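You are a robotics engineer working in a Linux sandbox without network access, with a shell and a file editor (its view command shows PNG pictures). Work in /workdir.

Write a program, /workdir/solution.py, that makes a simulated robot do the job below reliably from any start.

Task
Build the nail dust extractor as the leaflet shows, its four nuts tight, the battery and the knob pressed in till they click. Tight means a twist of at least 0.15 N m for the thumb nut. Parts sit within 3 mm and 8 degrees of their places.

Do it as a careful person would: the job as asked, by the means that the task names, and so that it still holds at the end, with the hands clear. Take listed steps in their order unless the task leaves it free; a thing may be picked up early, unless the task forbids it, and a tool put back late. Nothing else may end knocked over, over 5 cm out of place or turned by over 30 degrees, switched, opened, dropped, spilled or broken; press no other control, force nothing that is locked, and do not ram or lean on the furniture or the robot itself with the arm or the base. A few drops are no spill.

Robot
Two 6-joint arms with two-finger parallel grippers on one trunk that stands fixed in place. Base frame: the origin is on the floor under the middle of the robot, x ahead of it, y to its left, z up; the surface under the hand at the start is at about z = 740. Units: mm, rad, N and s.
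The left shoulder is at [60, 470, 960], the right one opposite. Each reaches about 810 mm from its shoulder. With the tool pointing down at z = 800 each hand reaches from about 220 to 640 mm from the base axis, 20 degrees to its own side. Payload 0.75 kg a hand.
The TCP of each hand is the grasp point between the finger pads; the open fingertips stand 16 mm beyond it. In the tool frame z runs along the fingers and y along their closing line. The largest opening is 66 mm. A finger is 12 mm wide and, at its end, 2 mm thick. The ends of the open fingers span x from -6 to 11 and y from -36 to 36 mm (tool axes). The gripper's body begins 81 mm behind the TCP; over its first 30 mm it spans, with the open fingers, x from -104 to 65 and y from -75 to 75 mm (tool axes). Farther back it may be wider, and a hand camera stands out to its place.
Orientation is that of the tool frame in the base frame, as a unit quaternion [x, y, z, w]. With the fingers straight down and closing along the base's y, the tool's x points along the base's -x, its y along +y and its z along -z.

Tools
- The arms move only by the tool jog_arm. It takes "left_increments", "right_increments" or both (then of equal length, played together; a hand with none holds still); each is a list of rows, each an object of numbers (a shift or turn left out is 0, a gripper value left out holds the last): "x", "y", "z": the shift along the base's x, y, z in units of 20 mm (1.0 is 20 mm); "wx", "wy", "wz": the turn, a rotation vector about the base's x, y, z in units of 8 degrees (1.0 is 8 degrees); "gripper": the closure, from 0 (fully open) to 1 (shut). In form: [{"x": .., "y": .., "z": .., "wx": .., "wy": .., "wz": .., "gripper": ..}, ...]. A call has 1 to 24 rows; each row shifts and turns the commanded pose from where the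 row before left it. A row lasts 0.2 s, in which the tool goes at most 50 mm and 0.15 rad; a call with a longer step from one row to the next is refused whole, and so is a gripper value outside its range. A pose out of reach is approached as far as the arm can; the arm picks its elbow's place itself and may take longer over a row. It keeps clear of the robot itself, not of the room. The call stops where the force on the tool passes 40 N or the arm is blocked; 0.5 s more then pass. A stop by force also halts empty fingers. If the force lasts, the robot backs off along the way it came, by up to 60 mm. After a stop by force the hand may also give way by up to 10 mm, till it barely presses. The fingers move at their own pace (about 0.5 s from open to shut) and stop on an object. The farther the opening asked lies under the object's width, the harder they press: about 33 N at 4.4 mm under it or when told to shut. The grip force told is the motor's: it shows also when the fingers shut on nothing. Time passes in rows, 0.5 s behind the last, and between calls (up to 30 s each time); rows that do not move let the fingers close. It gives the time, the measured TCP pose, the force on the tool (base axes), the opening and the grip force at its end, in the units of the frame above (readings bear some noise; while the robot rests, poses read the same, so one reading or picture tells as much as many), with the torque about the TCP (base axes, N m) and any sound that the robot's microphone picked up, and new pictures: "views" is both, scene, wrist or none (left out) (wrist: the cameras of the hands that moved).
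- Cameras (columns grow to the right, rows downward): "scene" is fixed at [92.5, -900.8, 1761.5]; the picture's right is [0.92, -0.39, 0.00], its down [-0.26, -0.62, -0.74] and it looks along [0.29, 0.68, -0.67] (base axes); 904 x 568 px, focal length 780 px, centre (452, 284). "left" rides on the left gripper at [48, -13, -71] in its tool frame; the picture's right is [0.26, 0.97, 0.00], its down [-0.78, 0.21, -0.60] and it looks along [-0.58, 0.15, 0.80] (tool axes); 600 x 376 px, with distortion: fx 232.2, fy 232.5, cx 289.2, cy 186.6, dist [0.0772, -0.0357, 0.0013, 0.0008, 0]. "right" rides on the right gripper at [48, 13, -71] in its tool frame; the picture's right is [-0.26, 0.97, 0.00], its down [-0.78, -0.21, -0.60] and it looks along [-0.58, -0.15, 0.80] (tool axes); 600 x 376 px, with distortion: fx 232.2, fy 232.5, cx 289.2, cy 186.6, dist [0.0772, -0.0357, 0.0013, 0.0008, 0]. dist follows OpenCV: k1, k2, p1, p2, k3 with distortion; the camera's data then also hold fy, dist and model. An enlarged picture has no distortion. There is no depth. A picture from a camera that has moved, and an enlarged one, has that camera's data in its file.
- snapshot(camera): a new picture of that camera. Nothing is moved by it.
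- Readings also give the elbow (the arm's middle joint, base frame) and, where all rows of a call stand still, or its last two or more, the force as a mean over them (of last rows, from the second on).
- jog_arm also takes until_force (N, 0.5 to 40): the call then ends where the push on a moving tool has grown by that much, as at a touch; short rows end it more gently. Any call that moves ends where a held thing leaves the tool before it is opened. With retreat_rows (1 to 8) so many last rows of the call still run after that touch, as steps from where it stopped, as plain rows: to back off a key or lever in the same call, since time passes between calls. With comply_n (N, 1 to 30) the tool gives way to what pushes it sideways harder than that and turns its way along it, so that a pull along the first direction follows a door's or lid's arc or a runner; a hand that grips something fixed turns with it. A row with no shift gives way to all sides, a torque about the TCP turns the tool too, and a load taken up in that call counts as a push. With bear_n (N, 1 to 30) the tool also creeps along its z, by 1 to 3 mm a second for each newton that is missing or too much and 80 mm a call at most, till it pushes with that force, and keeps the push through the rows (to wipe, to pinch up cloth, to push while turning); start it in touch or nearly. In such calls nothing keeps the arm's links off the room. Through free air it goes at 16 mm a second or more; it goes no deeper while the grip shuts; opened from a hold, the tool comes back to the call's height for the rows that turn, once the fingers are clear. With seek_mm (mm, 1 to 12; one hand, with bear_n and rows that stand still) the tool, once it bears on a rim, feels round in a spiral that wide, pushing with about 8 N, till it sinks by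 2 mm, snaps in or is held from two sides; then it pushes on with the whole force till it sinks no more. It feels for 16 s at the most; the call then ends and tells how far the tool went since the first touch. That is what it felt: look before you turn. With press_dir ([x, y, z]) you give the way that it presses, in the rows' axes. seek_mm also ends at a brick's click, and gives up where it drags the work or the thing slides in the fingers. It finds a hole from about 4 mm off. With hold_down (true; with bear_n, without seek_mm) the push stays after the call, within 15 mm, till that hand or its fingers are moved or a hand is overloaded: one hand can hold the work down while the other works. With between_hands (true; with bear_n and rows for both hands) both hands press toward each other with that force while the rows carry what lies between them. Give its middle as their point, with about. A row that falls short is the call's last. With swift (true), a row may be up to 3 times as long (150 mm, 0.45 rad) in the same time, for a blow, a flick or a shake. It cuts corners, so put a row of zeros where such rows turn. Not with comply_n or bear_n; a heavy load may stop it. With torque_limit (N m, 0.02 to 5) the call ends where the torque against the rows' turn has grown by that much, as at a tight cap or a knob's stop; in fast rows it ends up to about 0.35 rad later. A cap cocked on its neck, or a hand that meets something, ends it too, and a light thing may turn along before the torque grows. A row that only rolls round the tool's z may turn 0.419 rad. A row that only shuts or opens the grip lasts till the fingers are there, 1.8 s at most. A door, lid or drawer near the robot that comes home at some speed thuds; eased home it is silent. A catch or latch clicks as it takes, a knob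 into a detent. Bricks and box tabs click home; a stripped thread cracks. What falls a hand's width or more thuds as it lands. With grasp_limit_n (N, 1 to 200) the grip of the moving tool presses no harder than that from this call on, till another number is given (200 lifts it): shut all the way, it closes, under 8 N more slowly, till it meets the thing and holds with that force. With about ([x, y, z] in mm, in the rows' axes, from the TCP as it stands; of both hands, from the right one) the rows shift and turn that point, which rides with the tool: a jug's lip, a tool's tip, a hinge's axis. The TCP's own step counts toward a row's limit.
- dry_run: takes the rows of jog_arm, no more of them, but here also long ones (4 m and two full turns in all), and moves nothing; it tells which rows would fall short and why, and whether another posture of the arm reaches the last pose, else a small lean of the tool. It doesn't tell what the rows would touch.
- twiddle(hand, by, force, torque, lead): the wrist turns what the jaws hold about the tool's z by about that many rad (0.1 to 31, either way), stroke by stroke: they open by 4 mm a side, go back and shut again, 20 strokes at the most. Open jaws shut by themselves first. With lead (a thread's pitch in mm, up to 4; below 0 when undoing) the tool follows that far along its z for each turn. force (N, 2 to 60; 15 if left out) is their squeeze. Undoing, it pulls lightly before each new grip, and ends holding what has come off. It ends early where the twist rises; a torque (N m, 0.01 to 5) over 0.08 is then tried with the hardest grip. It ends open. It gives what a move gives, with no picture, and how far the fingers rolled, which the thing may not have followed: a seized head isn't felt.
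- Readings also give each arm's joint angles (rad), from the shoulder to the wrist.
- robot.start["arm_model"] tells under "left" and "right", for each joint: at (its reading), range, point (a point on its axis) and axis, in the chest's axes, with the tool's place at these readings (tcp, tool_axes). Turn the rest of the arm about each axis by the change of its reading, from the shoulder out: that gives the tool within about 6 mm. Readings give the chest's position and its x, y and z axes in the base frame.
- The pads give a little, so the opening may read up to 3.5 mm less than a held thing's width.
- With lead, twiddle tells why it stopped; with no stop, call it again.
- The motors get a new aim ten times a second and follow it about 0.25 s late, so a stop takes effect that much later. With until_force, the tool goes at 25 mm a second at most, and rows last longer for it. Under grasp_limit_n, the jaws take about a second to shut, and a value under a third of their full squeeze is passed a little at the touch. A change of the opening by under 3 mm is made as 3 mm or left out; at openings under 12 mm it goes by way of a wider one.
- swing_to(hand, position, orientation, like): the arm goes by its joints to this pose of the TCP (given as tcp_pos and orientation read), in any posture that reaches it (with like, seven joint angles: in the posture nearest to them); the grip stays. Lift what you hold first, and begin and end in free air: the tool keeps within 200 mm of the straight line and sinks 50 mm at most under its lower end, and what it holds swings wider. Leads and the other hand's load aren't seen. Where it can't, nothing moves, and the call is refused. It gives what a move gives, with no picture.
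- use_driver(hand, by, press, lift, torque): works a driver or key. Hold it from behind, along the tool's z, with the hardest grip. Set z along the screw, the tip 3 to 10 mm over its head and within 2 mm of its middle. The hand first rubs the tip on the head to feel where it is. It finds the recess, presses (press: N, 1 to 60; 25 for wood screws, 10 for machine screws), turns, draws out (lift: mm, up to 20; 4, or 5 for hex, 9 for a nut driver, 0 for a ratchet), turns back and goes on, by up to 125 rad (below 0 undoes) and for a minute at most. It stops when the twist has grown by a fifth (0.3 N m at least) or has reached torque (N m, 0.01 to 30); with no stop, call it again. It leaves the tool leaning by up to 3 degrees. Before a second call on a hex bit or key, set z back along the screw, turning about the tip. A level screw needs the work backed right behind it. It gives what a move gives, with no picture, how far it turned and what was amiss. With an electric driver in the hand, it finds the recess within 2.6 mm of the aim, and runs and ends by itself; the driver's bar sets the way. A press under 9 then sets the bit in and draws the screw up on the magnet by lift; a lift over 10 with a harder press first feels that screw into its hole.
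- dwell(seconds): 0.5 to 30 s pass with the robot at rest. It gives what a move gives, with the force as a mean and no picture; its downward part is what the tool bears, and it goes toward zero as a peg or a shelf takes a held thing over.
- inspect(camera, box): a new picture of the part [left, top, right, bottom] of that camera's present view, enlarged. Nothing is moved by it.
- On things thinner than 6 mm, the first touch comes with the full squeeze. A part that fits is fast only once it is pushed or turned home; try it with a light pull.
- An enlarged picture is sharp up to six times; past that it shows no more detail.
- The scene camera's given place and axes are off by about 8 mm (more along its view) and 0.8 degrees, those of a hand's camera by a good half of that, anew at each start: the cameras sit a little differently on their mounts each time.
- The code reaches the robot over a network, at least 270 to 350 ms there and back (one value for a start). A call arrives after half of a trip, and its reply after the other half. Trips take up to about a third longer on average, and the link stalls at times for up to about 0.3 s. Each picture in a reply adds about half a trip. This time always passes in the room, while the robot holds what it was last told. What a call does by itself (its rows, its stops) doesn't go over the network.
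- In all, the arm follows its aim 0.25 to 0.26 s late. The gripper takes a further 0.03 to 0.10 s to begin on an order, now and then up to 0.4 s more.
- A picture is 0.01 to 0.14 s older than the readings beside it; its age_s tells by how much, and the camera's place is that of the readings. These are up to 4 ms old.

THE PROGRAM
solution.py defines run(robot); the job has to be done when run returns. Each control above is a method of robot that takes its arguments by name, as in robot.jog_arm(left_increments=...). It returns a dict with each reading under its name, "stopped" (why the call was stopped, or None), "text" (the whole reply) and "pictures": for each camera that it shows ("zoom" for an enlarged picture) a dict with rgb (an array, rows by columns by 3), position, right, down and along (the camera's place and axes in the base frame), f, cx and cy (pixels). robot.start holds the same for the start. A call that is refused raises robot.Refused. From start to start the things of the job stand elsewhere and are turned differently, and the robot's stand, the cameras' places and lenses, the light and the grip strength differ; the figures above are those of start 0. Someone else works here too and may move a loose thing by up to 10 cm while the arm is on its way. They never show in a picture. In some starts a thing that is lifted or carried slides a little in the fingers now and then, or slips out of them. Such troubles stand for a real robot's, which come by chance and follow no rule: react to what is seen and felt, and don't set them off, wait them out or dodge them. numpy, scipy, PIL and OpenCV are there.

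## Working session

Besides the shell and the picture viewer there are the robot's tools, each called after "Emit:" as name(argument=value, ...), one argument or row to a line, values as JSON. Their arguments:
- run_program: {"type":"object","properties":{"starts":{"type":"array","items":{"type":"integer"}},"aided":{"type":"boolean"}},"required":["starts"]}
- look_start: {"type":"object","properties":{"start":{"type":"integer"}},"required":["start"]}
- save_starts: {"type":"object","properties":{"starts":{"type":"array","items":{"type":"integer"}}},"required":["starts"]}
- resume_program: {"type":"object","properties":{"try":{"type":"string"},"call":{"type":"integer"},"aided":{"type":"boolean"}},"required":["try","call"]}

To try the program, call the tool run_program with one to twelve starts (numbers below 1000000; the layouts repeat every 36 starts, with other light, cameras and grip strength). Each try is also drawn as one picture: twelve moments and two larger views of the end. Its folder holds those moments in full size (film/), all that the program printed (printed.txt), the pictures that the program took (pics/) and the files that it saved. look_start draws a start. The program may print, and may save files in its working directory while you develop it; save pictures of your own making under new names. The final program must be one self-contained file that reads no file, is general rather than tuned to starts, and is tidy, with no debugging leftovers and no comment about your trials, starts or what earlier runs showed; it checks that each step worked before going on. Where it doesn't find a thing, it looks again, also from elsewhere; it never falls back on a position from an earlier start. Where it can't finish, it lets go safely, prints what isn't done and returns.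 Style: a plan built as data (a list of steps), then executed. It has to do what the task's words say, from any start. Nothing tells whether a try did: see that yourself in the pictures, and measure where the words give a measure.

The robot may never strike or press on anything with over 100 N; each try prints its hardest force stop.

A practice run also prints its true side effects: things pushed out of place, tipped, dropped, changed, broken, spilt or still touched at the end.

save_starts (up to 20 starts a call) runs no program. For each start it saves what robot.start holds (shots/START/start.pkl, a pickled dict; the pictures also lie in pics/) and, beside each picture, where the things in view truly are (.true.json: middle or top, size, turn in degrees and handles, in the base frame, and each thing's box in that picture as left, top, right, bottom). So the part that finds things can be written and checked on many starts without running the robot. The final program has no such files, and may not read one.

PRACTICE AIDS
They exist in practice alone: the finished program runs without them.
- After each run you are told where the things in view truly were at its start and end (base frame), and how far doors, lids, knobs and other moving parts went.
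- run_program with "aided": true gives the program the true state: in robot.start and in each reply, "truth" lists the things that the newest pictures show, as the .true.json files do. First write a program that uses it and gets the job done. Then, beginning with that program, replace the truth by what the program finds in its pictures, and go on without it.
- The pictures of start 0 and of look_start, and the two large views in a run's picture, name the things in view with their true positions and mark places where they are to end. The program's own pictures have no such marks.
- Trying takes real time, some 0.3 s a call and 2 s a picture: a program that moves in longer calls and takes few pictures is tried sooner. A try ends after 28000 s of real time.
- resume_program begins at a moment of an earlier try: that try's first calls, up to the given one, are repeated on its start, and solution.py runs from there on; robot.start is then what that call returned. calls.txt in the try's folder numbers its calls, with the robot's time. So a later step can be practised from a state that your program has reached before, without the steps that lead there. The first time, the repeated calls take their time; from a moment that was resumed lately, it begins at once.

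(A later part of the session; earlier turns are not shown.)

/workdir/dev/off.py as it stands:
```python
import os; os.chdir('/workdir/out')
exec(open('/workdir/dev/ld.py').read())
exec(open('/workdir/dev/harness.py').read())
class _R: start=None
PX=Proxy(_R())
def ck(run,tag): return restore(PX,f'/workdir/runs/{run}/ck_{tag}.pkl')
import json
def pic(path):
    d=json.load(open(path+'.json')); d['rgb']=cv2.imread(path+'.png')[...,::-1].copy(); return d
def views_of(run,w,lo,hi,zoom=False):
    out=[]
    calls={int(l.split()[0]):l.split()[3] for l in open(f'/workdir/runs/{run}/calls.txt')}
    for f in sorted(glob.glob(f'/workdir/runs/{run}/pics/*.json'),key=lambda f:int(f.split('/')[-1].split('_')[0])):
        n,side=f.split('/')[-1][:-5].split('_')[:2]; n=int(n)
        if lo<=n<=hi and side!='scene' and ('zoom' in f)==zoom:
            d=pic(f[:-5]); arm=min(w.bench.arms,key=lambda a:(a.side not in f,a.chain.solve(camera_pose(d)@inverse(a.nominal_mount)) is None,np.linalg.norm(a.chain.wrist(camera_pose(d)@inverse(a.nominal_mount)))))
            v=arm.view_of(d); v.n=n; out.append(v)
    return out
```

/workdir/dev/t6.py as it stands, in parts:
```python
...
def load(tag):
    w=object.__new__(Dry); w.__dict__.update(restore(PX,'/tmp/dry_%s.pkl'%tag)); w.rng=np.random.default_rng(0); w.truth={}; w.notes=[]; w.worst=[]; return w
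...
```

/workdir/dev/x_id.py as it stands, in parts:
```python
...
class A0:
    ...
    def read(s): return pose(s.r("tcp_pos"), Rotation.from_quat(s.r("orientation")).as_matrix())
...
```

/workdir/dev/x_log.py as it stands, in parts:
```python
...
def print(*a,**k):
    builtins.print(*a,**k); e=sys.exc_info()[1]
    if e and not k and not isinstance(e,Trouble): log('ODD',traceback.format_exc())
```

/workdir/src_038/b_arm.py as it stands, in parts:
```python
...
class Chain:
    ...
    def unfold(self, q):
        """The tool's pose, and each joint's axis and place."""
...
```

```bash
cd /workdir && cat > dev/t8.py <<'E'
exec(open('/workdir/dev/off.py').read())
w=ck('038_start170','00'); b=w.bench; print(b.middle)
import re
print([l[:260] for l in open('/workdir/runs/038_start170/calls.txt') if int(l.split()[0]) in (139,140,141,142)])
R=pickle.load(open('/workdir/runs/038_start170/rec.pkl','rb'))
a=b.arms[0]
def links(a,q):
    tool,axes,places=a.chain.unfold(q+a.offsets); return places[2],places[3],tool[:3,3]
rows=[(i,r) for i,r in enumerate(R) if r[0]=='left']
np.set_printoptions(precision=2)
for i,r in rows[:75]:
    e,wr,t=links(a,r[2])
    if i>35: print(i,r[2],e.round(),wr.round(),t.round())
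E
python dev/t8.py | cut -c1-900; ls runs/038_start170/pics | sort -n | sed -n '/^13[0-9]\|^14[0-9]/p' | grep png | tr '\n' ' '
```

```text
[522.   12.4 740. ]
['139 289.7 s jog_arm\n', '140 290.1 s snapshot\n', '141 295.4 s jog_arm\n', '142 297.6 s jog_arm\n']
36 [-0.19 -0.31  2.01  0.    1.45 -0.19] [  26.  476. 1264.] [ 318.  423. 1221.] [ 320.  423. 1021.]
43 [-0.44  0.57  0.93  0.02  1.75  0.17] [ 252.  382. 1181.] [ 524.  257. 1199.] [ 509.  268. 1000.]
44 [ 0.02  0.82  0.67 -0.33  1.44  0.98] [ 319.  477. 1122.] [ 618.  484. 1145.] [664. 422. 961.]
45 [-0.43  0.25  1.55 -0.11  1.49 -0.65] [ 179.  417. 1236.] [ 445.  299. 1166.] [413. 290. 969.]
46 [-0.19 -0.3   2.01  0.    1.45 -0.19] [  27.  476. 1264.] [ 319.  422. 1221.] [ 320.  422. 1021.]
51 [-0.45  0.66  0.83 -0.04  1.71 -0.76] [ 268.  373. 1162.] [ 539.  246. 1184.] [529. 241. 985.]
52 [-0.17  0.74  0.74  0.01  1.68 -1.53] [ 302.  431. 1142.] [ 598.  384. 1167.] [598. 387. 967.]
53 [-0.19 -0.3   2.01 -0.    1.44 -0.18] [  26.  476. 1264.] [ 318.  423. 1220.] [ 319.  422. 1020.]
59 [-0.09  0.35  1.44  0.26  1.2  -1.04] [ 217.  458. 1222.] [ 508.  435. 1152.] [545. 479. 961.]
60 [-0.01  0.23  1.43 -0.01  1.5  -0.73] [ 185.  470. 1239.] [ 483.  468. 1209.] [ 483.  466. 1009.]
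61 [-0.79 -0.66  2.27  0.17  1.4  -0.75] [ -39.  568. 1232.] [ 174.  357. 1220.] [ 220.  359. 1025.]
62 [-0.42 -0.19  2.09  0.24  1.   -0.8 ] [  61.  469. 1266.] [ 320.  358. 1164.] [383. 374. 975.]
63 [-0.06  0.15  1.59  0.04  1.21 -0.18] [ 164.  465. 1247.] [ 458.  450. 1192.] [497. 455. 996.]
64 [-0.15  0.24  1.49 -0.07  1.76 -0.2 ] [ 186.  453. 1238.] [ 479.  412. 1190.] [ 413.  408. 1001.]
65 [-0.95  0.61  1.02 -0.01  1.54 -0.92] [ 189.  291. 1172.] [ 364.   49. 1151.] [362.  49. 951.]
66 [-0.19 -0.3   2.    0.    1.45 -0.19] [  28.  476. 1264.] [ 320.  422. 1221.] [ 319.  422. 1021.]
75 [-0.17  0.75  0.71  0.19  1.49 -0.76] [ 305.  431. 1138.] [ 600.  384. 1168.] [644. 414. 975.]
76 [-0.83  0.74  0.73  0.34  1.54 -1.19] [ 229.  291. 1141.] [ 433.   73. 1167.] [501.  99. 981.]
77 [-0.42  0.49  1.14  0.02  1.26 -0.08] [ 237.  394. 1197.] [ 512.  275. 1176.] [562. 258. 984.]
78 [-0.62  0.71  0.83  0.01  1.22 -0.03] [ 257.  332. 1149.] [ 503.  160. 1155.] [568. 117. 972.]
79 [-0.87  0.55  0.96 -0.    1.64  0.64] [ 194.  313. 1185.] [ 389.   85. 1200.] [ 389.   84. 1000.]
80 [-0.19 -0.3   2.01  0.    1.45 -0.19] [  27.  476. 1264.] [ 318.  422. 1220.] [ 318.  422. 1021.]
83 [-0.03  0.83  0.68  0.11  1.31 -0.34] [ 321.  465. 1119.] [ 621.  459. 1133.] [688. 478. 946.]
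84 [-0.05  0.69  0.79 -0.02  2.01 -0.06] [ 297.  460. 1153.] [ 595.  447. 1177.] [529. 446. 989.]
85 [-0.19 -0.3   2.01  0.    1.45 -0.19] [  27.  476. 1264.] [ 319.  424. 1220.] [ 319.  424. 1020.]
93 [-0.65 -0.29  2.21  0.01  1.2  -0.28] [  36.  487. 1264.] [ 262.  320. 1157.] [268. 319. 958.]
94 [-0.73  0.13  1.87  0.19  0.93 -0.67] [ 132.  407. 1250.] [ 336.  228. 1123.] [390. 220. 931.]
95 [-0.29  0.52  1.15  0.15  1.21 -0.52] [ 253.  415. 1191.] [ 540.  333. 1158.] [600. 345. 968.]
96 [-0.35  0.88  0.72  0.18  1.05 -0.36] [ 313.  379. 1105.] [ 595.  278. 1092.] [696. 274. 919.]
97 [-0.61  0.75  0.87  0.    0.99 -0.01] [ 263.  330. 1140.] [ 510.  159. 1123.] [596. 100. 953.]
98 [-0.19 -0.3   2.   -0.    1.45 -0.19] [  28.  476. 1264.] [ 320.  422. 1221.] [ 321.  421. 1021.]
106 [ 0.04  0.89  0.7   0.05  1.12 -0.11] [ 329.  483. 1105.] [ 628.  498. 1099.] [717. 512. 920.]
107 [-0.17  0.83  0.72 -0.35  1.71 -1.31] [ 317.  429. 1120.] [ 614.  382. 1124.] [584. 319. 937.]
108 [-0.19 -0.3   2.01  0.    1.45 -0.18] [  28.  476. 1264.] [ 320.  423. 1220.] [ 319.  423. 1020.]
111 [-0.34  0.77  0.77 -0.39  1.38  1.05] [ 297.  387. 1134.] [ 580.  289. 1141.] [600. 204. 962.]
112 [ 0.    0.12  1.66 -0.15  1.28  1.02] [ 155.  471. 1251.] [ 448.  475. 1185.] [468. 447. 989.]
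113 [-0.19 -0.3   2.01  0.    1.44 -0.19] [  26.  476. 1264.] [ 318.  422. 1220.] [ 320.  422. 1020.]
123 [-0.12  0.3   1.4   0.01  1.31 -0.03] [ 203.  454. 1230.] [ 498.  421. 1188.] [527. 419. 990.]
124 [ 0.06  0.66  0.79 -0.15  1.71  1.66] [ 290.  487. 1160.] [ 588.  509. 1192.] [587. 479. 995.]
125 [-0.18 -0.31  2.01 -0.    1.44 -0.18] [  26.  476. 1264.] [ 318.  425. 1220.] [ 319.  424. 1020.]
133 [-0.43  0.45  1.16  0.01  1.4  -0.03] [ 227.  395. 1205.] [ 500.  272. 1190.] [529. 260. 993.]
134 [-0.8   0.58  1.09  0.44  1.41 -1.46] [ 209.  318. 1179.] [ 419.  106. 1147.] [491. 153. 966.]
135 [-0.19 -0.3   2.01 -0.    1.44 -0.18] [  27.  476. 1264.] [ 319.  423. 1220.] [ 321.  422. 1020.]
147 [-0.58  0.41  1.72 -0.    0.89  0.  ] [ 204.  376. 1212.] [ 417.  238. 1052.] [442. 222. 855.]
148 [-0.24  0.74  1.33 -0.55  1.39 -0.96] [ 298.  414. 1143.] [554. 353. 997.] [487. 265. 831.]
149 [ 0.01  0.3   1.87 -0.    0.98 -0.49] [ 206.  473. 1229.] [ 451.  477. 1056.] [451. 477. 856.]
150 [0.02 0.97 0.91 0.   1.86 0.  ] [ 340.  477. 1083.] [625. 485. 988.] [514. 482. 822.]
151 [-0.09  0.54  1.69  0.    1.52 -0.  ] [ 264.  453. 1187.] [ 497.  434. 1000.] [385. 444. 835.]
152 [-0.09  0.    2.36 -0.    0.79  0.49] [ 119.  465. 1260.] [ 326.  449. 1043.] [326. 449. 843.]
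153 [-0.38 -0.07  2.42 -0.14  0.69  0.68] [  94.  457. 1263.] [ 292.  380. 1051.] [310. 355. 854.]
154 [-0.82  0.5   1.84  0.35  1.33  0.45] [ 194.  328. 1195.] [341. 172. 985.] [327. 282. 819.]
155 [-0.49  0.42  1.95  0.55  1.19  0.7 ] [ 214.  389. 1211.] [400. 292. 996.] [393. 404. 831.]
156 [-0.02  0.18  2.12  0.    0.86  0.98] [ 171.  469. 1245.] [ 393.  467. 1043.] [393. 467. 843.]
157 [-1.09  0.9   0.85 -0.    1.27 -0.  ] [ 187.  231. 1102.] [ 325.  -30. 1048.] [338. -55. 851.]
158 [-1.28  0.84  1.04  0.46  1.14 -1.38] [ 137.  218. 1116.] [ 220.  -53. 1019.] [306. -61. 839.]
159 [-0.49  0.73  1.34 -0.37  1.56 -0.6 ] [ 276.  357. 1144.] [508. 237. 997.] [399. 212. 831.]
130_right.png 133_left.png 136_left.png 138_left.png 142_right.png 144_right.png 146_right.png 1304_zoom.png 1305_right.png 1347_right.png 1349_zoom.png 1351_zoom.png 1353_zoom.png 1355_zoom.png 1357_right.png 1359_zoom.png 1361_zoom.png 1365_zoom.png 1375_zoom.png 1381_zoom.png 1382_right.png 1418_right.png 1420_zoom.png 1422_zoom.png 1424_zoom.png 1426_zoom.png 1428_right.png 1430_zoom.png 1432_zoom.png 1435_zoom.png 1460_zoom.png 1462_zoom.png 1466_zoom.png 1476_zoom.png 1483_zoom.png 1484_right.png 
```

```bash
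cd /workdir && wc -l src/*.py
```

```text
   171 src/a_geometry.py
   329 src/b_arm.py
   297 src/c_vision.py
   227 src/d_parts.py
    70 src/e_calibration.py
   149 src/f_bench.py
   138 src/g_survey.py
   164 src/h_finder.py
   418 src/i_planner.py
   230 src/j_worker.py
   259 src/k_builder.py
  2452 total
```

```bash
cd /workdir && cat src/a_geometry.py src/b_arm.py
```

```text
import contextlib
import copy
import functools
import itertools

import cv2
import numpy as np
from scipy.spatial import ConvexHull
from scipy.spatial.transform import Rotation

TABLE = 740.0
UP = np.array([0.0, 0.0, 1.0])


# ---------------------------------------------------------------- geometry

def spin(vector):
    """Rotation matrix of a rotation vector."""
    return cv2.Rodrigues(np.array(vector, float))[0]


def unspin(matrix):
    """Rotation vector of a rotation matrix."""
    axis = np.array([matrix[2, 1] - matrix[1, 2], matrix[0, 2] - matrix[2, 0], matrix[1, 0] - matrix[0, 1]]) / 2
    sine, cosine = np.linalg.norm(axis), (np.trace(matrix) - 1) / 2
    if cosine < -0.99:
        return Rotation.from_matrix(matrix).as_rotvec()
    return axis * (np.arctan2(sine, cosine) / sine if sine > 1e-9 else 1.0)


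def pose(place=(0, 0, 0), axes=None):
    result = np.eye(4)
    result[:3, 3] = place
    if axes is not None:
        result[:3, :3] = axes
    return result


def flat(place, yaw=0.0):
    return pose(place, spin([0, 0, yaw]))


def inverse(a):
    return pose(-a[:3, :3].T @ a[:3, 3], a[:3, :3].T)


def carry(a, points):
    return np.asarray(points) @ a[:3, :3].T + a[:3, 3]


def shifted(a, shift):
    return pose(shift) @ a


def raised(a, height):
    return shifted(a, height * UP)


def nudged(a, twist, pivot):
    """The pose a, turned by twist[3:] about the pivot and shifted by twist[:3]."""
    turn = spin(twist[3:])
    return pose(pivot - turn @ pivot + twist[:3], turn) @ a


def twist_between(a, b, pivot):
    """The twist about the pivot that takes pose a to pose b."""
    change = b @ inverse(a)
    return np.r_[carry(change, pivot) - pivot, unspin(change[:3, :3])]


def blend(a, b, t):
    turn = unspin(b[:3, :3] @ a[:3, :3].T)
    return pose(a[:3, 3] + t * (b[:3, 3] - a[:3, 3]), spin(t * turn) @ a[:3, :3])


def line_of(a, b, step, turn_step=0.1):
    """Poses along the straight way from a to b, without a."""
    twist = twist_between(a, b, a[:3, 3])
    count = int(max(np.linalg.norm(twist[:3]) / step, np.linalg.norm(twist[3:]) / turn_step)) + 1
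    return [blend(a, b, (i + 1) / count) for i in range(count)]


def hand_pose(place, yaw=0.0, lean=0.0):
    """Fingers down, closing across the heading yaw, their tips swung towards that heading by lean."""
    return pose(place, spin([0, 0, yaw]) @ spin([0, -lean, 0]) @ np.diag([-1.0, 1.0, -1.0]))


def yaw_of(a):
    return np.arctan2(a[1, 0], a[0, 0])


def tilt_of(a):
    return np.arccos(np.clip(a[2, 2], -1, 1))


def is_upright(a):
    return tilt_of(a) < 0.38


def is_level(a):
    return abs(a[2, 2]) > 0.93


def wrapped(angle):
    return (angle + np.pi) % (2 * np.pi) - np.pi


def unit(vector):
    return np.asarray(vector, float) / (np.linalg.norm(vector) + 1e-12)


def heading(vector):
    return np.arctan2(vector[1], vector[0])


def spread(shift, turn):
    """Covariance of a twist with these deviations (mm, degrees), one for all axes or one for each."""
    return np.diag(np.r_[np.broadcast_to(shift, 3), np.radians(np.broadcast_to(turn, 3))] ** 2)


def moved_spread(covariance, offset):
    """A twist's covariance, told about a pivot that lies at this offset from its own."""
    lever = np.eye(6)
    lever[:3, 3:] = np.cross(np.eye(3), offset).T
    return lever @ covariance @ lever.T


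def grid(middle, half_x, half_y, step):
    x, y = np.meshgrid(np.arange(-half_x, half_x + 0.1, step), np.arange(-half_y, half_y + 0.1, step))
    return np.c_[x.ravel(), y.ravel(), 0 * x.ravel()] + middle


def compass(count):
    """So many level unit vectors, evenly spread."""
    angles = np.arange(count) * 2 * np.pi / count
    return np.c_[np.cos(angles), np.sin(angles), 0 * angles]


class Solid:
    """A convex body."""

    def __init__(self, corners):
        self.corners = np.array(corners, float)
        planes = np.unique(ConvexHull(self.corners).equations.round(5), axis=0)
        self.normals, self.levels = planes[:, :3].T, planes[:, 3]

    def distance(self, points):
        return (points @ self.normals + self.levels).max(-1)

    def hides(self, points, eye, grown):
        here, there = points @ self.normals + self.levels - grown, eye @ self.normals + self.levels - grown
        crossing = here / np.where(here == there, 1e-9, here - there)
        enter, leave = np.where(here > 0, crossing, 0).max(-1), np.where(there > 0, crossing, 1).min(-1)
        return (enter < leave) & ~((here > 0) & (there > 0)).any(-1)

    def skin(self, step):
        """Points on its surface, about a step apart."""
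        points = []
        for a, b, c in self.corners[ConvexHull(self.corners).simplices]:
            count = int(max(np.linalg.norm([b - a, c - a, c - b], axis=1)) / step * 2) + 1
            points += [a + (i * (b - a) + j * (c - a)) / count for i in range(count + 1) for j in range(count + 1 - i)]
        points = np.array(points)
        return np.vstack([self.corners, points[np.unique(np.floor(points / step), axis=0, return_index=True)[1]]])


def box(xs, ys, zs):
    return Solid(list(itertools.product(xs, ys, zs)))


class Trouble(Exception):
    """Something that didn't work."""


# ---------------------------------------------------------------- arms

class Chain:
    """Kinematics of one arm: waist, shoulder, elbow, forearm roll, wrist pitch and wrist roll."""
    AXES = np.eye(3)[[2, 1, 1, 2, 1, 2]]
    LINKS = np.array([[0, 0, 0], [59.55, 0, 300], [0, 0, 300], [0, 0, 0], [0, 0, 0], [0, 0, 199.7]])

    def __init__(self, model, chest):
        self.shoulder = carry(chest, model["point"][1])
        self.base = chest[:3, :3]

    def unfold(self, q):
        """The tool's pose, and each joint's axis and place."""
        turn, place = self.base, self.shoulder
        axes, places = np.empty((6, 3)), np.empty((6, 3))
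        for j in range(6):
            axes[j], places[j] = turn @ self.AXES[j], place
            turn = turn @ spin(self.AXES[j] * q[j])
            place = place + turn @ self.LINKS[j]
        return pose(place, turn), axes, places

    def forward(self, q):
        return self.unfold(q)[0]

    def jacobian(self, q, point):
        """The twist about a point of the tool that each joint makes."""
        tool, axes, places = self.unfold(q)
        return np.vstack([np.cross(axes, carry(tool, point) - places).T, axes.T])

    def wrist(self, tool):
        """The wrist's place, from the shoulder."""
        return (carry(tool, -self.LINKS[5]) - self.shoulder) @ self.base

    def solve(self, tool):
        """The elbow-up joint angles for a pose; with a straight elbow if it is too far."""
        wrist = self.wrist(tool)
        upper, fore, stretch = np.linalg.norm([self.LINKS[1], self.LINKS[2], wrist], axis=1)
        cosine = np.clip((stretch ** 2 - upper ** 2 - fore ** 2) / (2 * upper * fore), -1, 1)
        bend, crank = np.arccos(cosine), np.arctan2(*self.LINKS[1, [0, 2]])
        pitch = np.arctan2(np.hypot(*wrist[:2]), wrist[2]) - np.arctan2(fore * np.sin(bend), upper + fore * cosine)
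        rest = (self.base @ spin([0, 0, heading(wrist)]) @ spin([0, pitch + bend, 0])).T @ tool[:3, :3]
        return np.array([heading(wrist), pitch - crank, bend + crank,
                         heading(rest[:, 2]), tilt_of(rest), np.arctan2(rest[2, 1], -rest[2, 0])])


def finger_corners(side):
    """Cuts through a shut finger from its tip to its root, in the tool frame."""
    cuts = [(16, (-1, 9), (0, 1.5)), (-34, (-20, 19), (4.3, 23)), (-50, (-26, 28), (5.8, 26.3)), (-81, (-20, 20), (7, 26.5))]
    return [(x, side * y, z) for z, xs, ys in cuts for x in xs for y in ys]


FINGERS = {side: [Solid(finger_corners(side)[:8]), Solid(finger_corners(side)[4:])] for side in (1, -1)}
FINGER_SKIN = Solid(finger_corners(1)).skin(5)
BODY_SKIN = np.vstack([solid.skin(14) for solid in (
    box((-30, 30), (-76, 76), (-110, -81)),
    Solid([(x, y, z) for x, z in ((55, -59), (67, -72), (57, -86), (42, -72)) for y in (-24, 24)]),
    Solid([(x, y, z) for x, z in ((-104, -81), (-118, -112), (-75, -146), (-66, -100)) for y in (-24, 24)]))]
    + [box((-32, 32), (-35, 35), (-225, -130)).corners])
FINGERTIP = np.array([4.0, 0, 16])


def hand_skin(gap):
    finger = FINGER_SKIN + [0, gap / 2, 0]
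    return np.vstack([finger, finger * [1, -1, 1], BODY_SKIN])


class Arm:
    """One arm with its hand. All poses that it takes and gives are true ones, as far as it is calibrated."""
    LOWEST, HIGHEST = np.array([-1.5, -1.0, 0.4, -1.5, 0.3, -2.95]), np.array([1.5, 1.2, 2.8, 1.5, 2.12, 2.95])
    STIFFNESS = np.array([200, 270, 230, 60, 90, 20])  # N m per rad
    EASY_ELBOW = 0.66
    HOVER = np.array([0, -0.018, 0, 0, 0, 0])  # lifts the hand by about a centimetre

    def __init__(self, robot, side):
        start = robot.start
        self.robot, self.side, self.reply = robot, side, start
        self.chain = Chain(start["arm_model"][side], pose(start["chest position"], np.transpose(start["chest axes"])))
        self.lens = start["pictures"][side]
        self.nominal_mount = inverse(self.read_pose()) @ camera_pose(self.lens)
        self.offsets, self.mount, self.slack = np.zeros(6), np.eye(4), 7.0
        self.command, self.aim = self.read_pose(), self.angles
        self.way, self.trim = np.zeros(6), np.zeros(6)
        self.load, self.grip, self.width = None, None, 0.0
        self.adrift, self.clicked = True, False

    def reading(self, name):
        return self.reply[self.side + "_" + name]

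    def read_pose(self):
        return pose(self.reading("tcp_pos"), Rotation.from_quat(self.reading("orientation")).as_matrix())

    @property
    def angles(self):
        return self.chain.solve(self.read_pose())

    @property
    def tool(self):
        return self.chain.forward(self.angles + self.offsets)

    @property
    def target(self):
        """The pose that the tool was last sent to."""
        return self.chain.forward(self.aim + self.offsets)

    @property
    def point(self):
        """The point of the tool that has to be exact: its load's foot, or else its fingertips."""
        return FINGERTIP if self.load is None else self.grip[:3, 3]

    @property
    def error(self):
        """The twist about that point from where the tool is to where it was sent."""
        tool = self.tool
        return twist_between(tool, self.target, carry(tool, self.point))

    @property
    def gap(self):
        return self.reading("finger_gap")

    @property
    def push(self):
        """The downward force, less the joints' friction on the way down."""
        return self.reading("ft_force")[2] - 3.5

    @property
    def twist(self):
        """The torque against a clockwise turn about the upright, as the wrist's roll tells it."""
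        axis = self.read_pose()[:3, 2]
        return np.dot(self.reading("ft_torque"), axis) / axis[2]

    def posture(self, tool):
        """Motor angles that bring the tool to a pose; None if it is out of reach."""
        q = self.chain.solve(tool) - self.offsets
        return q if (q > self.LOWEST).all() and (q < self.HIGHEST).all() else None

    def easy_posture(self, tool):
        """The same, but not with the elbow all but straight, as the arm is then unsteady."""
        q = self.posture(tool)
        return q if q is not None and q[2] > self.EASY_ELBOW else None

    def reachable(self, tool):
        q = self.posture(tool)
        if q is None:
            raise Trouble("the way is out of the %s arm's reach" % self.side)
        return q

    def lifted(self, tool, level, reach):
        """The pose raised to a level, and drawn in till the wrist is within this reach."""
        tool = raised(tool, max(0, level - tool[2, 3]))
        wrist = self.chain.wrist(tool)
        excess = np.hypot(*wrist[:2]) - np.sqrt(reach ** 2 - wrist[2] ** 2)
        return shifted(tool, -max(0, excess) * self.chain.base @ unit(wrist * [1, 1, 0]))

    def skin(self):
        """Points on the hand and on what it holds, in the tool frame."""
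        points = hand_skin(self.gap)
        return points if self.load is None else np.vstack([points, carry(self.grip, self.load.kind.skin)])

    def send(self, commands, **options):
        """Plays these commanded poses as rows."""
        rows = []
        for goal in commands:
            for target in line_of(self.command, goal, 48, 0.14):
                twist = twist_between(self.command, target, self.command[:3, 3])
                values = np.r_[twist[:3] / 20, twist[3:] / np.radians(8)]
                rows.append(dict(zip(("x", "y", "z", "wx", "wy", "wz"), values.tolist())))
                self.command = target
        for first in range(0, len(rows), 24):
            self.jog(rows[first:first + 24], **options)

    def jog(self, rows, **options):
        self.note(self.robot.jog_arm(**{self.side + "_increments": rows}, **options))

    def note(self, reply):
        self.reply = reply
        self.clicked |= any(sound in str(self.reply.get("heard")) for sound in ("snap", "click"))
        if self.reply["stopped"]:
            self.command, self.aim, self.adrift = self.read_pose(), self.angles, True
            raise Stopped(self.reply["stopped"])

    def lead(self, q):
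        """By how much each joint has to be led for its sag and for its friction, the way it last went."""
        out = np.hypot(*self.chain.wrist(self.chain.forward(q))[:2])
        sag, friction = np.array([[0, 2.5 - 0.061 * out, -6, 0, 0, 0], [2, 9.7 + 0.0234 * out, 8, 2, 1, 3]])
        return (sag + self.way * friction) / 1000

    def command_for(self, q):
        self.way = np.clip(self.way + (q - self.aim) / 0.0015, -1, 1)
        self.aim = q
        return self.chain.forward(q + self.lead(q) + self.trim)

    def play(self, postures, hold=1):
        commands = [self.command_for(q) for q in postures]
        self.send(commands + commands[-1:] * hold)

    def follow(self, poses, hold=1):
        self.play([self.reachable(tool) for tool in poses], hold)

    def slide(self, goal, step=20.0):
        """A straight move."""
        self.follow(line_of(self.target, goal, step))

    def turns_for(self, twist, height):
        """Joint turns for a small twist. The wrist makes the level part, as it has the least friction."""
        joints, axes = ([1, 3, 4, 5], [0, 1, 2, 5]) if height else ([3, 4, 5], [0, 1, 5])
        jacobian, turns = self.chain.jacobian(self.angles + self.offsets, self.point), np.zeros(6)
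        turns[joints] = np.linalg.solve(jacobian[np.ix_(axes, joints)], twist[axes])
        return turns

    def correct(self, gain, height=True):
        """Trims the next moves by the present error."""
        most = np.array([0, 0.04, 0, 0.07, 0.04, 0.07])
        self.trim = np.clip(self.trim + gain * self.turns_for(self.error, height), -most, most)

    def deflect(self, turns):
        """Commands the joints off their aim by each of these turns, one after the other."""
        self.send([self.chain.forward(self.aim + self.lead(self.aim) + self.trim + turn) for turn in turns])

    def wiggle(self, radius):
        """Circles once round the aim, as one feels for a hole."""
        shifts = [*radius * compass(10), radius * compass(1)[0], 0 * UP, 0 * UP]
        self.deflect([self.turns_for(np.r_[shift, 0, 0, 0], False) for shift in shifts])

    def descend(self, goal, tolerance=0.7):
        """Comes down to a pose through what should be free air, more exactly with each stage."""
        height = self.target[2, 3] - goal[2, 3]
        stages = [stage for stage in (80, 60, 42, 28, 14, 9, 5, 2) if stage < height - 3]
        for stage in stages + [0]:
            self.slide(raised(goal, stage), 6)
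            if self.push > 10:
                raise Trouble("something is in the way of the %s hand" % self.side)
            if stage:
                self.correct(0.85 if stage == stages[0] else 0.5, stage > 3)
        for _ in range(5):
            error = self.error
            if self.push < 6 and (np.hypot(*error[:2]) > tolerance or abs(error[5]) > tolerance / 75):
                self.correct(0.6, False)
                self.play([self.aim], 0)
        if np.linalg.norm(self.error[:3]) > 9:
            self.adrift = True
            raise Trouble("the %s hand doesn't get where it is sent" % self.side)

    def dip(self, goal):
        """Comes down to a pose from a hover, by the shoulder alone, and over again while it misses."""
        q = self.reachable(goal)
        for _ in range(4):
            self.play([q + share * self.HOVER for share in (1, 1, 0.5, 0)])
            miss = np.linalg.norm(self.error[:3])
            self.correct(0.6)
            if miss < 2.2:
                break

    def sink(self, height, step, force):
        """Goes straight down step by step; tells whether it got to the height before it pushed with the force."""
        while self.tool[2, 3] > height:
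            if self.push > force or self.error[2] < -8 - 2 * force:
                return False
            self.follow([raised(self.target, -min(step, max(1, self.tool[2, 3] - height + 0.5)))])
        return True

    def drag(self, shift):
        """Moves the hand by a shift against a load, which makes the soft arm lag."""
        goal = self.tool[:3, 3] + shift
        while (goal - self.tool[:3, 3]) @ unit(shift) > 2:
            if np.linalg.norm(self.error[:3]) > 40:
                raise Trouble("the %s hand's load doesn't slide" % self.side)
            rest = goal - self.tool[:3, 3]
            self.slide(shifted(self.target, np.r_[min(12, np.linalg.norm(rest)) * unit(rest[:2]), 0.5 * rest[2]]), 4)
        self.slide(pose(self.tool[:3, 3], self.target[:3, :3]), 4)

    def bear(self, force):
        """Pushes straight down with the fingertips, from the height that they have got to."""
        self.aim = self.reachable(raised(self.target, -max(0, self.error[2])))
        torques = -force * self.chain.jacobian(self.aim + self.offsets, FINGERTIP)[2] / 1000
        self.deflect([torques / self.STIFFNESS] * 2)

    def rise(self, height):
        """Goes straight up, by as much of this height as the reach allows."""
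        start = raised(self.target, max(0, -self.error[2]))
        poses = itertools.takewhile(lambda tool: self.posture(tool) is not None, line_of(start, raised(start, height), 7))
        self.play([self.posture(tool) for tool in poses] or [self.aim])

    def relieve(self):
        """Ends the push without lifting."""
        q = self.posture(raised(self.target, max(0, -self.error[2])))
        self.aim = self.aim if q is None else q
        self.play([self.aim], 0)

    def anchor(self):
        """Makes the commanded pose known exactly. Free air only."""
        goal = self.chain.forward(self.aim + self.lead(self.aim))
        with contextlib.suppress(self.robot.Refused):
            self.note(self.robot.swing_to(hand=self.side, position=goal[:3, 3].tolist(),
                                          orientation=Rotation.from_matrix(goal[:3, :3]).as_quat().tolist(),
                                          like=list(self.reading("joint angles"))))
            self.command, self.adrift = goal, False

    def open_to(self, gap, **options):
        self.jog([{"gripper": float(np.clip(1 - gap / 66, 0, 1))}], **options)

    def camera(self, tool):
        return tool @ self.nominal_mount @ self.mount

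    def view_of(self, picture):
        q = self.chain.solve(camera_pose(picture) @ inverse(self.nominal_mount))
        tool = self.chain.forward(q + self.offsets)
        view = View(picture, self.camera(tool))
        view.tool, view.angles = tool, q
        view.covers = [(solid, tool @ pose([0, side * self.gap / 2, 0]), self.slack)
                       for side in (1, -1) for solid in FINGERS[side]]
        view.load, view.grip = self.load, self.grip
        return view

    def look(self):
        return self.view_of(self.robot.snapshot(camera=self.side)["pictures"][self.side])

    def zoom(self, points, margin=6):
        """An enlarged picture of the place that these points span."""
        pixels = View(self.lens, self.camera(self.tool)).project(np.asarray(points, float))
        size = np.array(self.lens["rgb"].shape[1::-1])
        low, high = np.clip(pixels.min(0) - margin, 0, size - 30), np.clip(pixels.max(0) + margin, 30, size)
        box_ = [int(value) for value in (*low, *np.maximum(high, low + 30))]
        return self.view_of(self.robot.inspect(camera=self.side, box=box_)["pictures"]["zoom"])


class Stopped(Trouble):
    """A move that the robot cut short."""
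```

```bash
cd /workdir && cat src/f_bench.py
```

```text
# ---------------------------------------------------------------- the bench

class Bench:
    """Knows where things are, and moves the hands between them."""

    def __init__(self, robot):
        self.arms = [Arm(robot, "left"), Arm(robot, "right")]
        self.calibration = Calibration(self.arms)
        self.props = {"robot": (ROBOT_DECK, pose())}
        self.middle, self.things, self.away = None, [], []
        self.chance = np.random.default_rng(0)

    @property
    def housing(self):
        return self.props["housing"][1]

    def lay_out(self, housing):
        """The housing stands in the middle of the work space."""
        self.middle = np.r_[carry(housing, HOUSING_MIDDLE)[:2], TABLE]
        self.props.update(housing=(HOUSING, housing), walls=(WALLS, pose(self.middle)), leaflet=(LEAFLET_ZONE, pose(self.middle)))

    def move_housing(self, place):
        """Notes that the housing, with all that is fitted to it, now stands here."""
        place = flat([*place[:2, 3], self.housing[2, 3]], yaw_of(place))
        for thing in self.things:
            if thing.seated:
                thing.pose = place @ inverse(self.housing) @ thing.pose
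        self.props["housing"] = HOUSING, place

    def loose(self, kind):
        return [thing for thing in self.things if thing.kind is kind and not thing.seated]

    def solids(self, but=()):
        """The placed solids of all but these things and props."""
        bodies = {**self.props, **{thing: (thing.kind.shape, thing.pose) for thing in self.things}}
        return [(solid, place) for body, (shape, place) in bodies.items() if body not in but for solid in shape.solids]

    def room(self, points, but=(), enough=25.0, ground=TABLE):
        """How far each point is from the table and from all that stands on it, up to what is enough."""
        room = np.minimum(points[:, 2] - ground, enough)
        low, high = points.min(0) - enough, points.max(0) + enough
        for solid, place in self.solids(but):
            corners = carry(place, solid.corners)
            if (corners.min(0) < high).all() and (corners.max(0) > low).all():
                room = np.minimum(room, solid.distance(carry(inverse(place), points)))
        return room

    def support(self, spot, span):
        """The height at which a thing this wide lies with its middle over a spot."""
        for mat in set(MATS) & set(self.props):
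            x, y, _ = carry(inverse(self.props[mat][1]), spot)
            if mat == "right mat" and span > 140 and -5 < x < 115 and abs(y - 59) < 22:
                return TABLE + 16
            if abs(x) < 120 and abs(y) < 130:
                return TABLE + 8
        return TABLE

    def landing(self, thing):
        """A spot a little over the foot of a part that has fallen straight down."""
        points = carry(thing.pose, thing.kind.skin)
        fall = next(fall for fall in itertools.count(0, 3) if self.room(points - fall * UP, [thing]).min() < 3)
        return np.r_[thing.middle[:2], points[:, 2].min() - fall + 7]

    def in_sight(self, eye, points, but=()):
        shown = np.ones(len(points), bool)
        for solid, place in self.solids(but):
            back = inverse(place)
            shown &= ~solid.hides(carry(back, points), carry(back, eye), 0)
        return shown

    def detours(self, arm, goal):
        """Postures to pass on the way to a pose: none, then ever higher and nearer ones, then some to the side."""
        yield []
        for aside, (level, reach) in itertools.product((0, 60, -60, 130, -130), (
                (860, 590), (900, 590), (950, 590), (900, 480), (980, 450), (1000, 370))):
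            yield [arm.posture(arm.lifted(shifted(tool, [0, aside, 0]), level, reach)) for tool in (arm.target, goal)]

    def way(self, arm, goal):
        """Postures that lead to a pose through free air, the lowest such way; None if there is none."""
        skin, but = arm.skin(), [arm.load]
        ends = np.array([self.room(carry(tool, skin), but).min() for tool in (arm.target, goal)])
        for margin, over in itertools.product((22, 10), self.detours(arm, goal)):
            corners = [arm.aim, *over, arm.posture(goal)]
            if any(q is None for q in corners):
                continue
            postures = []
            for a, b in zip(corners, corners[1:]):
                steps = np.abs(b - a) / [0.06, 0.06, 0.11, 0.12, 0.12, 0.13] * (1.5 if arm.load else 1)
                shares = np.linspace(0, 1, int(np.ceil(steps.max() * 1.3)) + 1)[1:]
                postures += [a + (b - a) * (share - np.sin(2 * np.pi * share) / 15) for share in shares]
            tools = [arm.chain.forward(q + arm.offsets) for q in postures]
            gone = np.array([[np.linalg.norm(tool[:3, 3] - end[:3, 3]) for end in (arm.target, goal)] for tool in tools])
            if all(self.room(carry(tool, skin), but).min() > min(margin, (ends - 3 + far * 0.2).min()) for tool, far in zip(tools, gone)):
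                return postures
        return None

    def travel(self, arm, goal):
        """Takes a hand to a pose, with the other one out of the way."""
        for other in self.arms:
            if other is not arm:
                self.park(other)
        if arm in self.away:
            self.away.remove(arm)
        self.go(arm, goal)

    def go(self, arm, goal):
        postures = self.way(arm, goal)
        if postures is None:
            raise Trouble("there is no free way for the %s hand" % arm.side)
        arm.trim = np.zeros(6)
        arm.play(postures or [arm.aim])
        arm.adrift |= np.linalg.norm(arm.error[:3]) > 5
        if arm.adrift and arm.aim[2] > arm.EASY_ELBOW:
            arm.anchor()

    def park(self, arm):
        if arm not in self.away:
            self.go(arm, hand_pose(arm.chain.shoulder * [0, 0.9, 0] + [320, 0, 1020]))
            self.away.append(arm)

    def aimed(self, arm, target, distance, yaw, lean, roll=0.0, aside=0.0):
        """The tool pose that shows a target in the part of the picture that the fingers leave free, so far aside."""
        tool = hand_pose((0, 0, 0), heading(target - arm.chain.shoulder) + yaw, lean) @ pose(axes=spin([roll, 0, 0]))
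        sight = unit([1.1 * np.tan(aside), -0.41 - 0.15 * abs(aside), 1])
        return shifted(tool, target - carry(tool @ arm.nominal_mount, distance * sight))

    def is_free(self, arm, tool):
        return self.room(carry(tool, arm.skin()), [arm.load]).min() > 22

    def vantage(self, target, distance, unlike=(), arms=None, but=()):
        """An arm and a pose for it that show the target well, from another side than these eyes."""
        options = []
        for arm, yaw, lean, roll in itertools.product(arms or self.arms, np.arange(-3, 4) * 0.5, np.arange(-4, 6) * 0.15,
                                                      np.arange(-2, 3) * 0.3):
            tool = self.aimed(arm, target, distance, yaw, lean, roll, roll)
            q, eye = arm.easy_posture(tool), arm.camera(tool)[:3, 3]
            if q is not None:
                sight = unit(eye - target)
                apart = min([np.arccos(np.clip(sight @ unit(other - target), -1, 1)) for other in unlike], default=1)
                cost = (np.abs(q - arm.aim).max() + 1.5 * (arm in self.away) + 4 * abs(np.arccos(sight[2]) - 0.35)
                        + 15 * max(0, 0.55 - apart) + 3 * abs(roll))
                options.append((cost, arm, tool, eye))
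        for _, arm, tool, eye in sorted(options, key=lambda option: option[0]):
            if (self.in_sight(eye, target + 8 * compass(4), [*MATS, *but]).all() and self.is_free(arm, tool)
                    and self.way(arm, tool) is not None):
                return arm, tool
        raise Trouble("no hand can look at %.0f, %.0f" % tuple(target[:2]))
```

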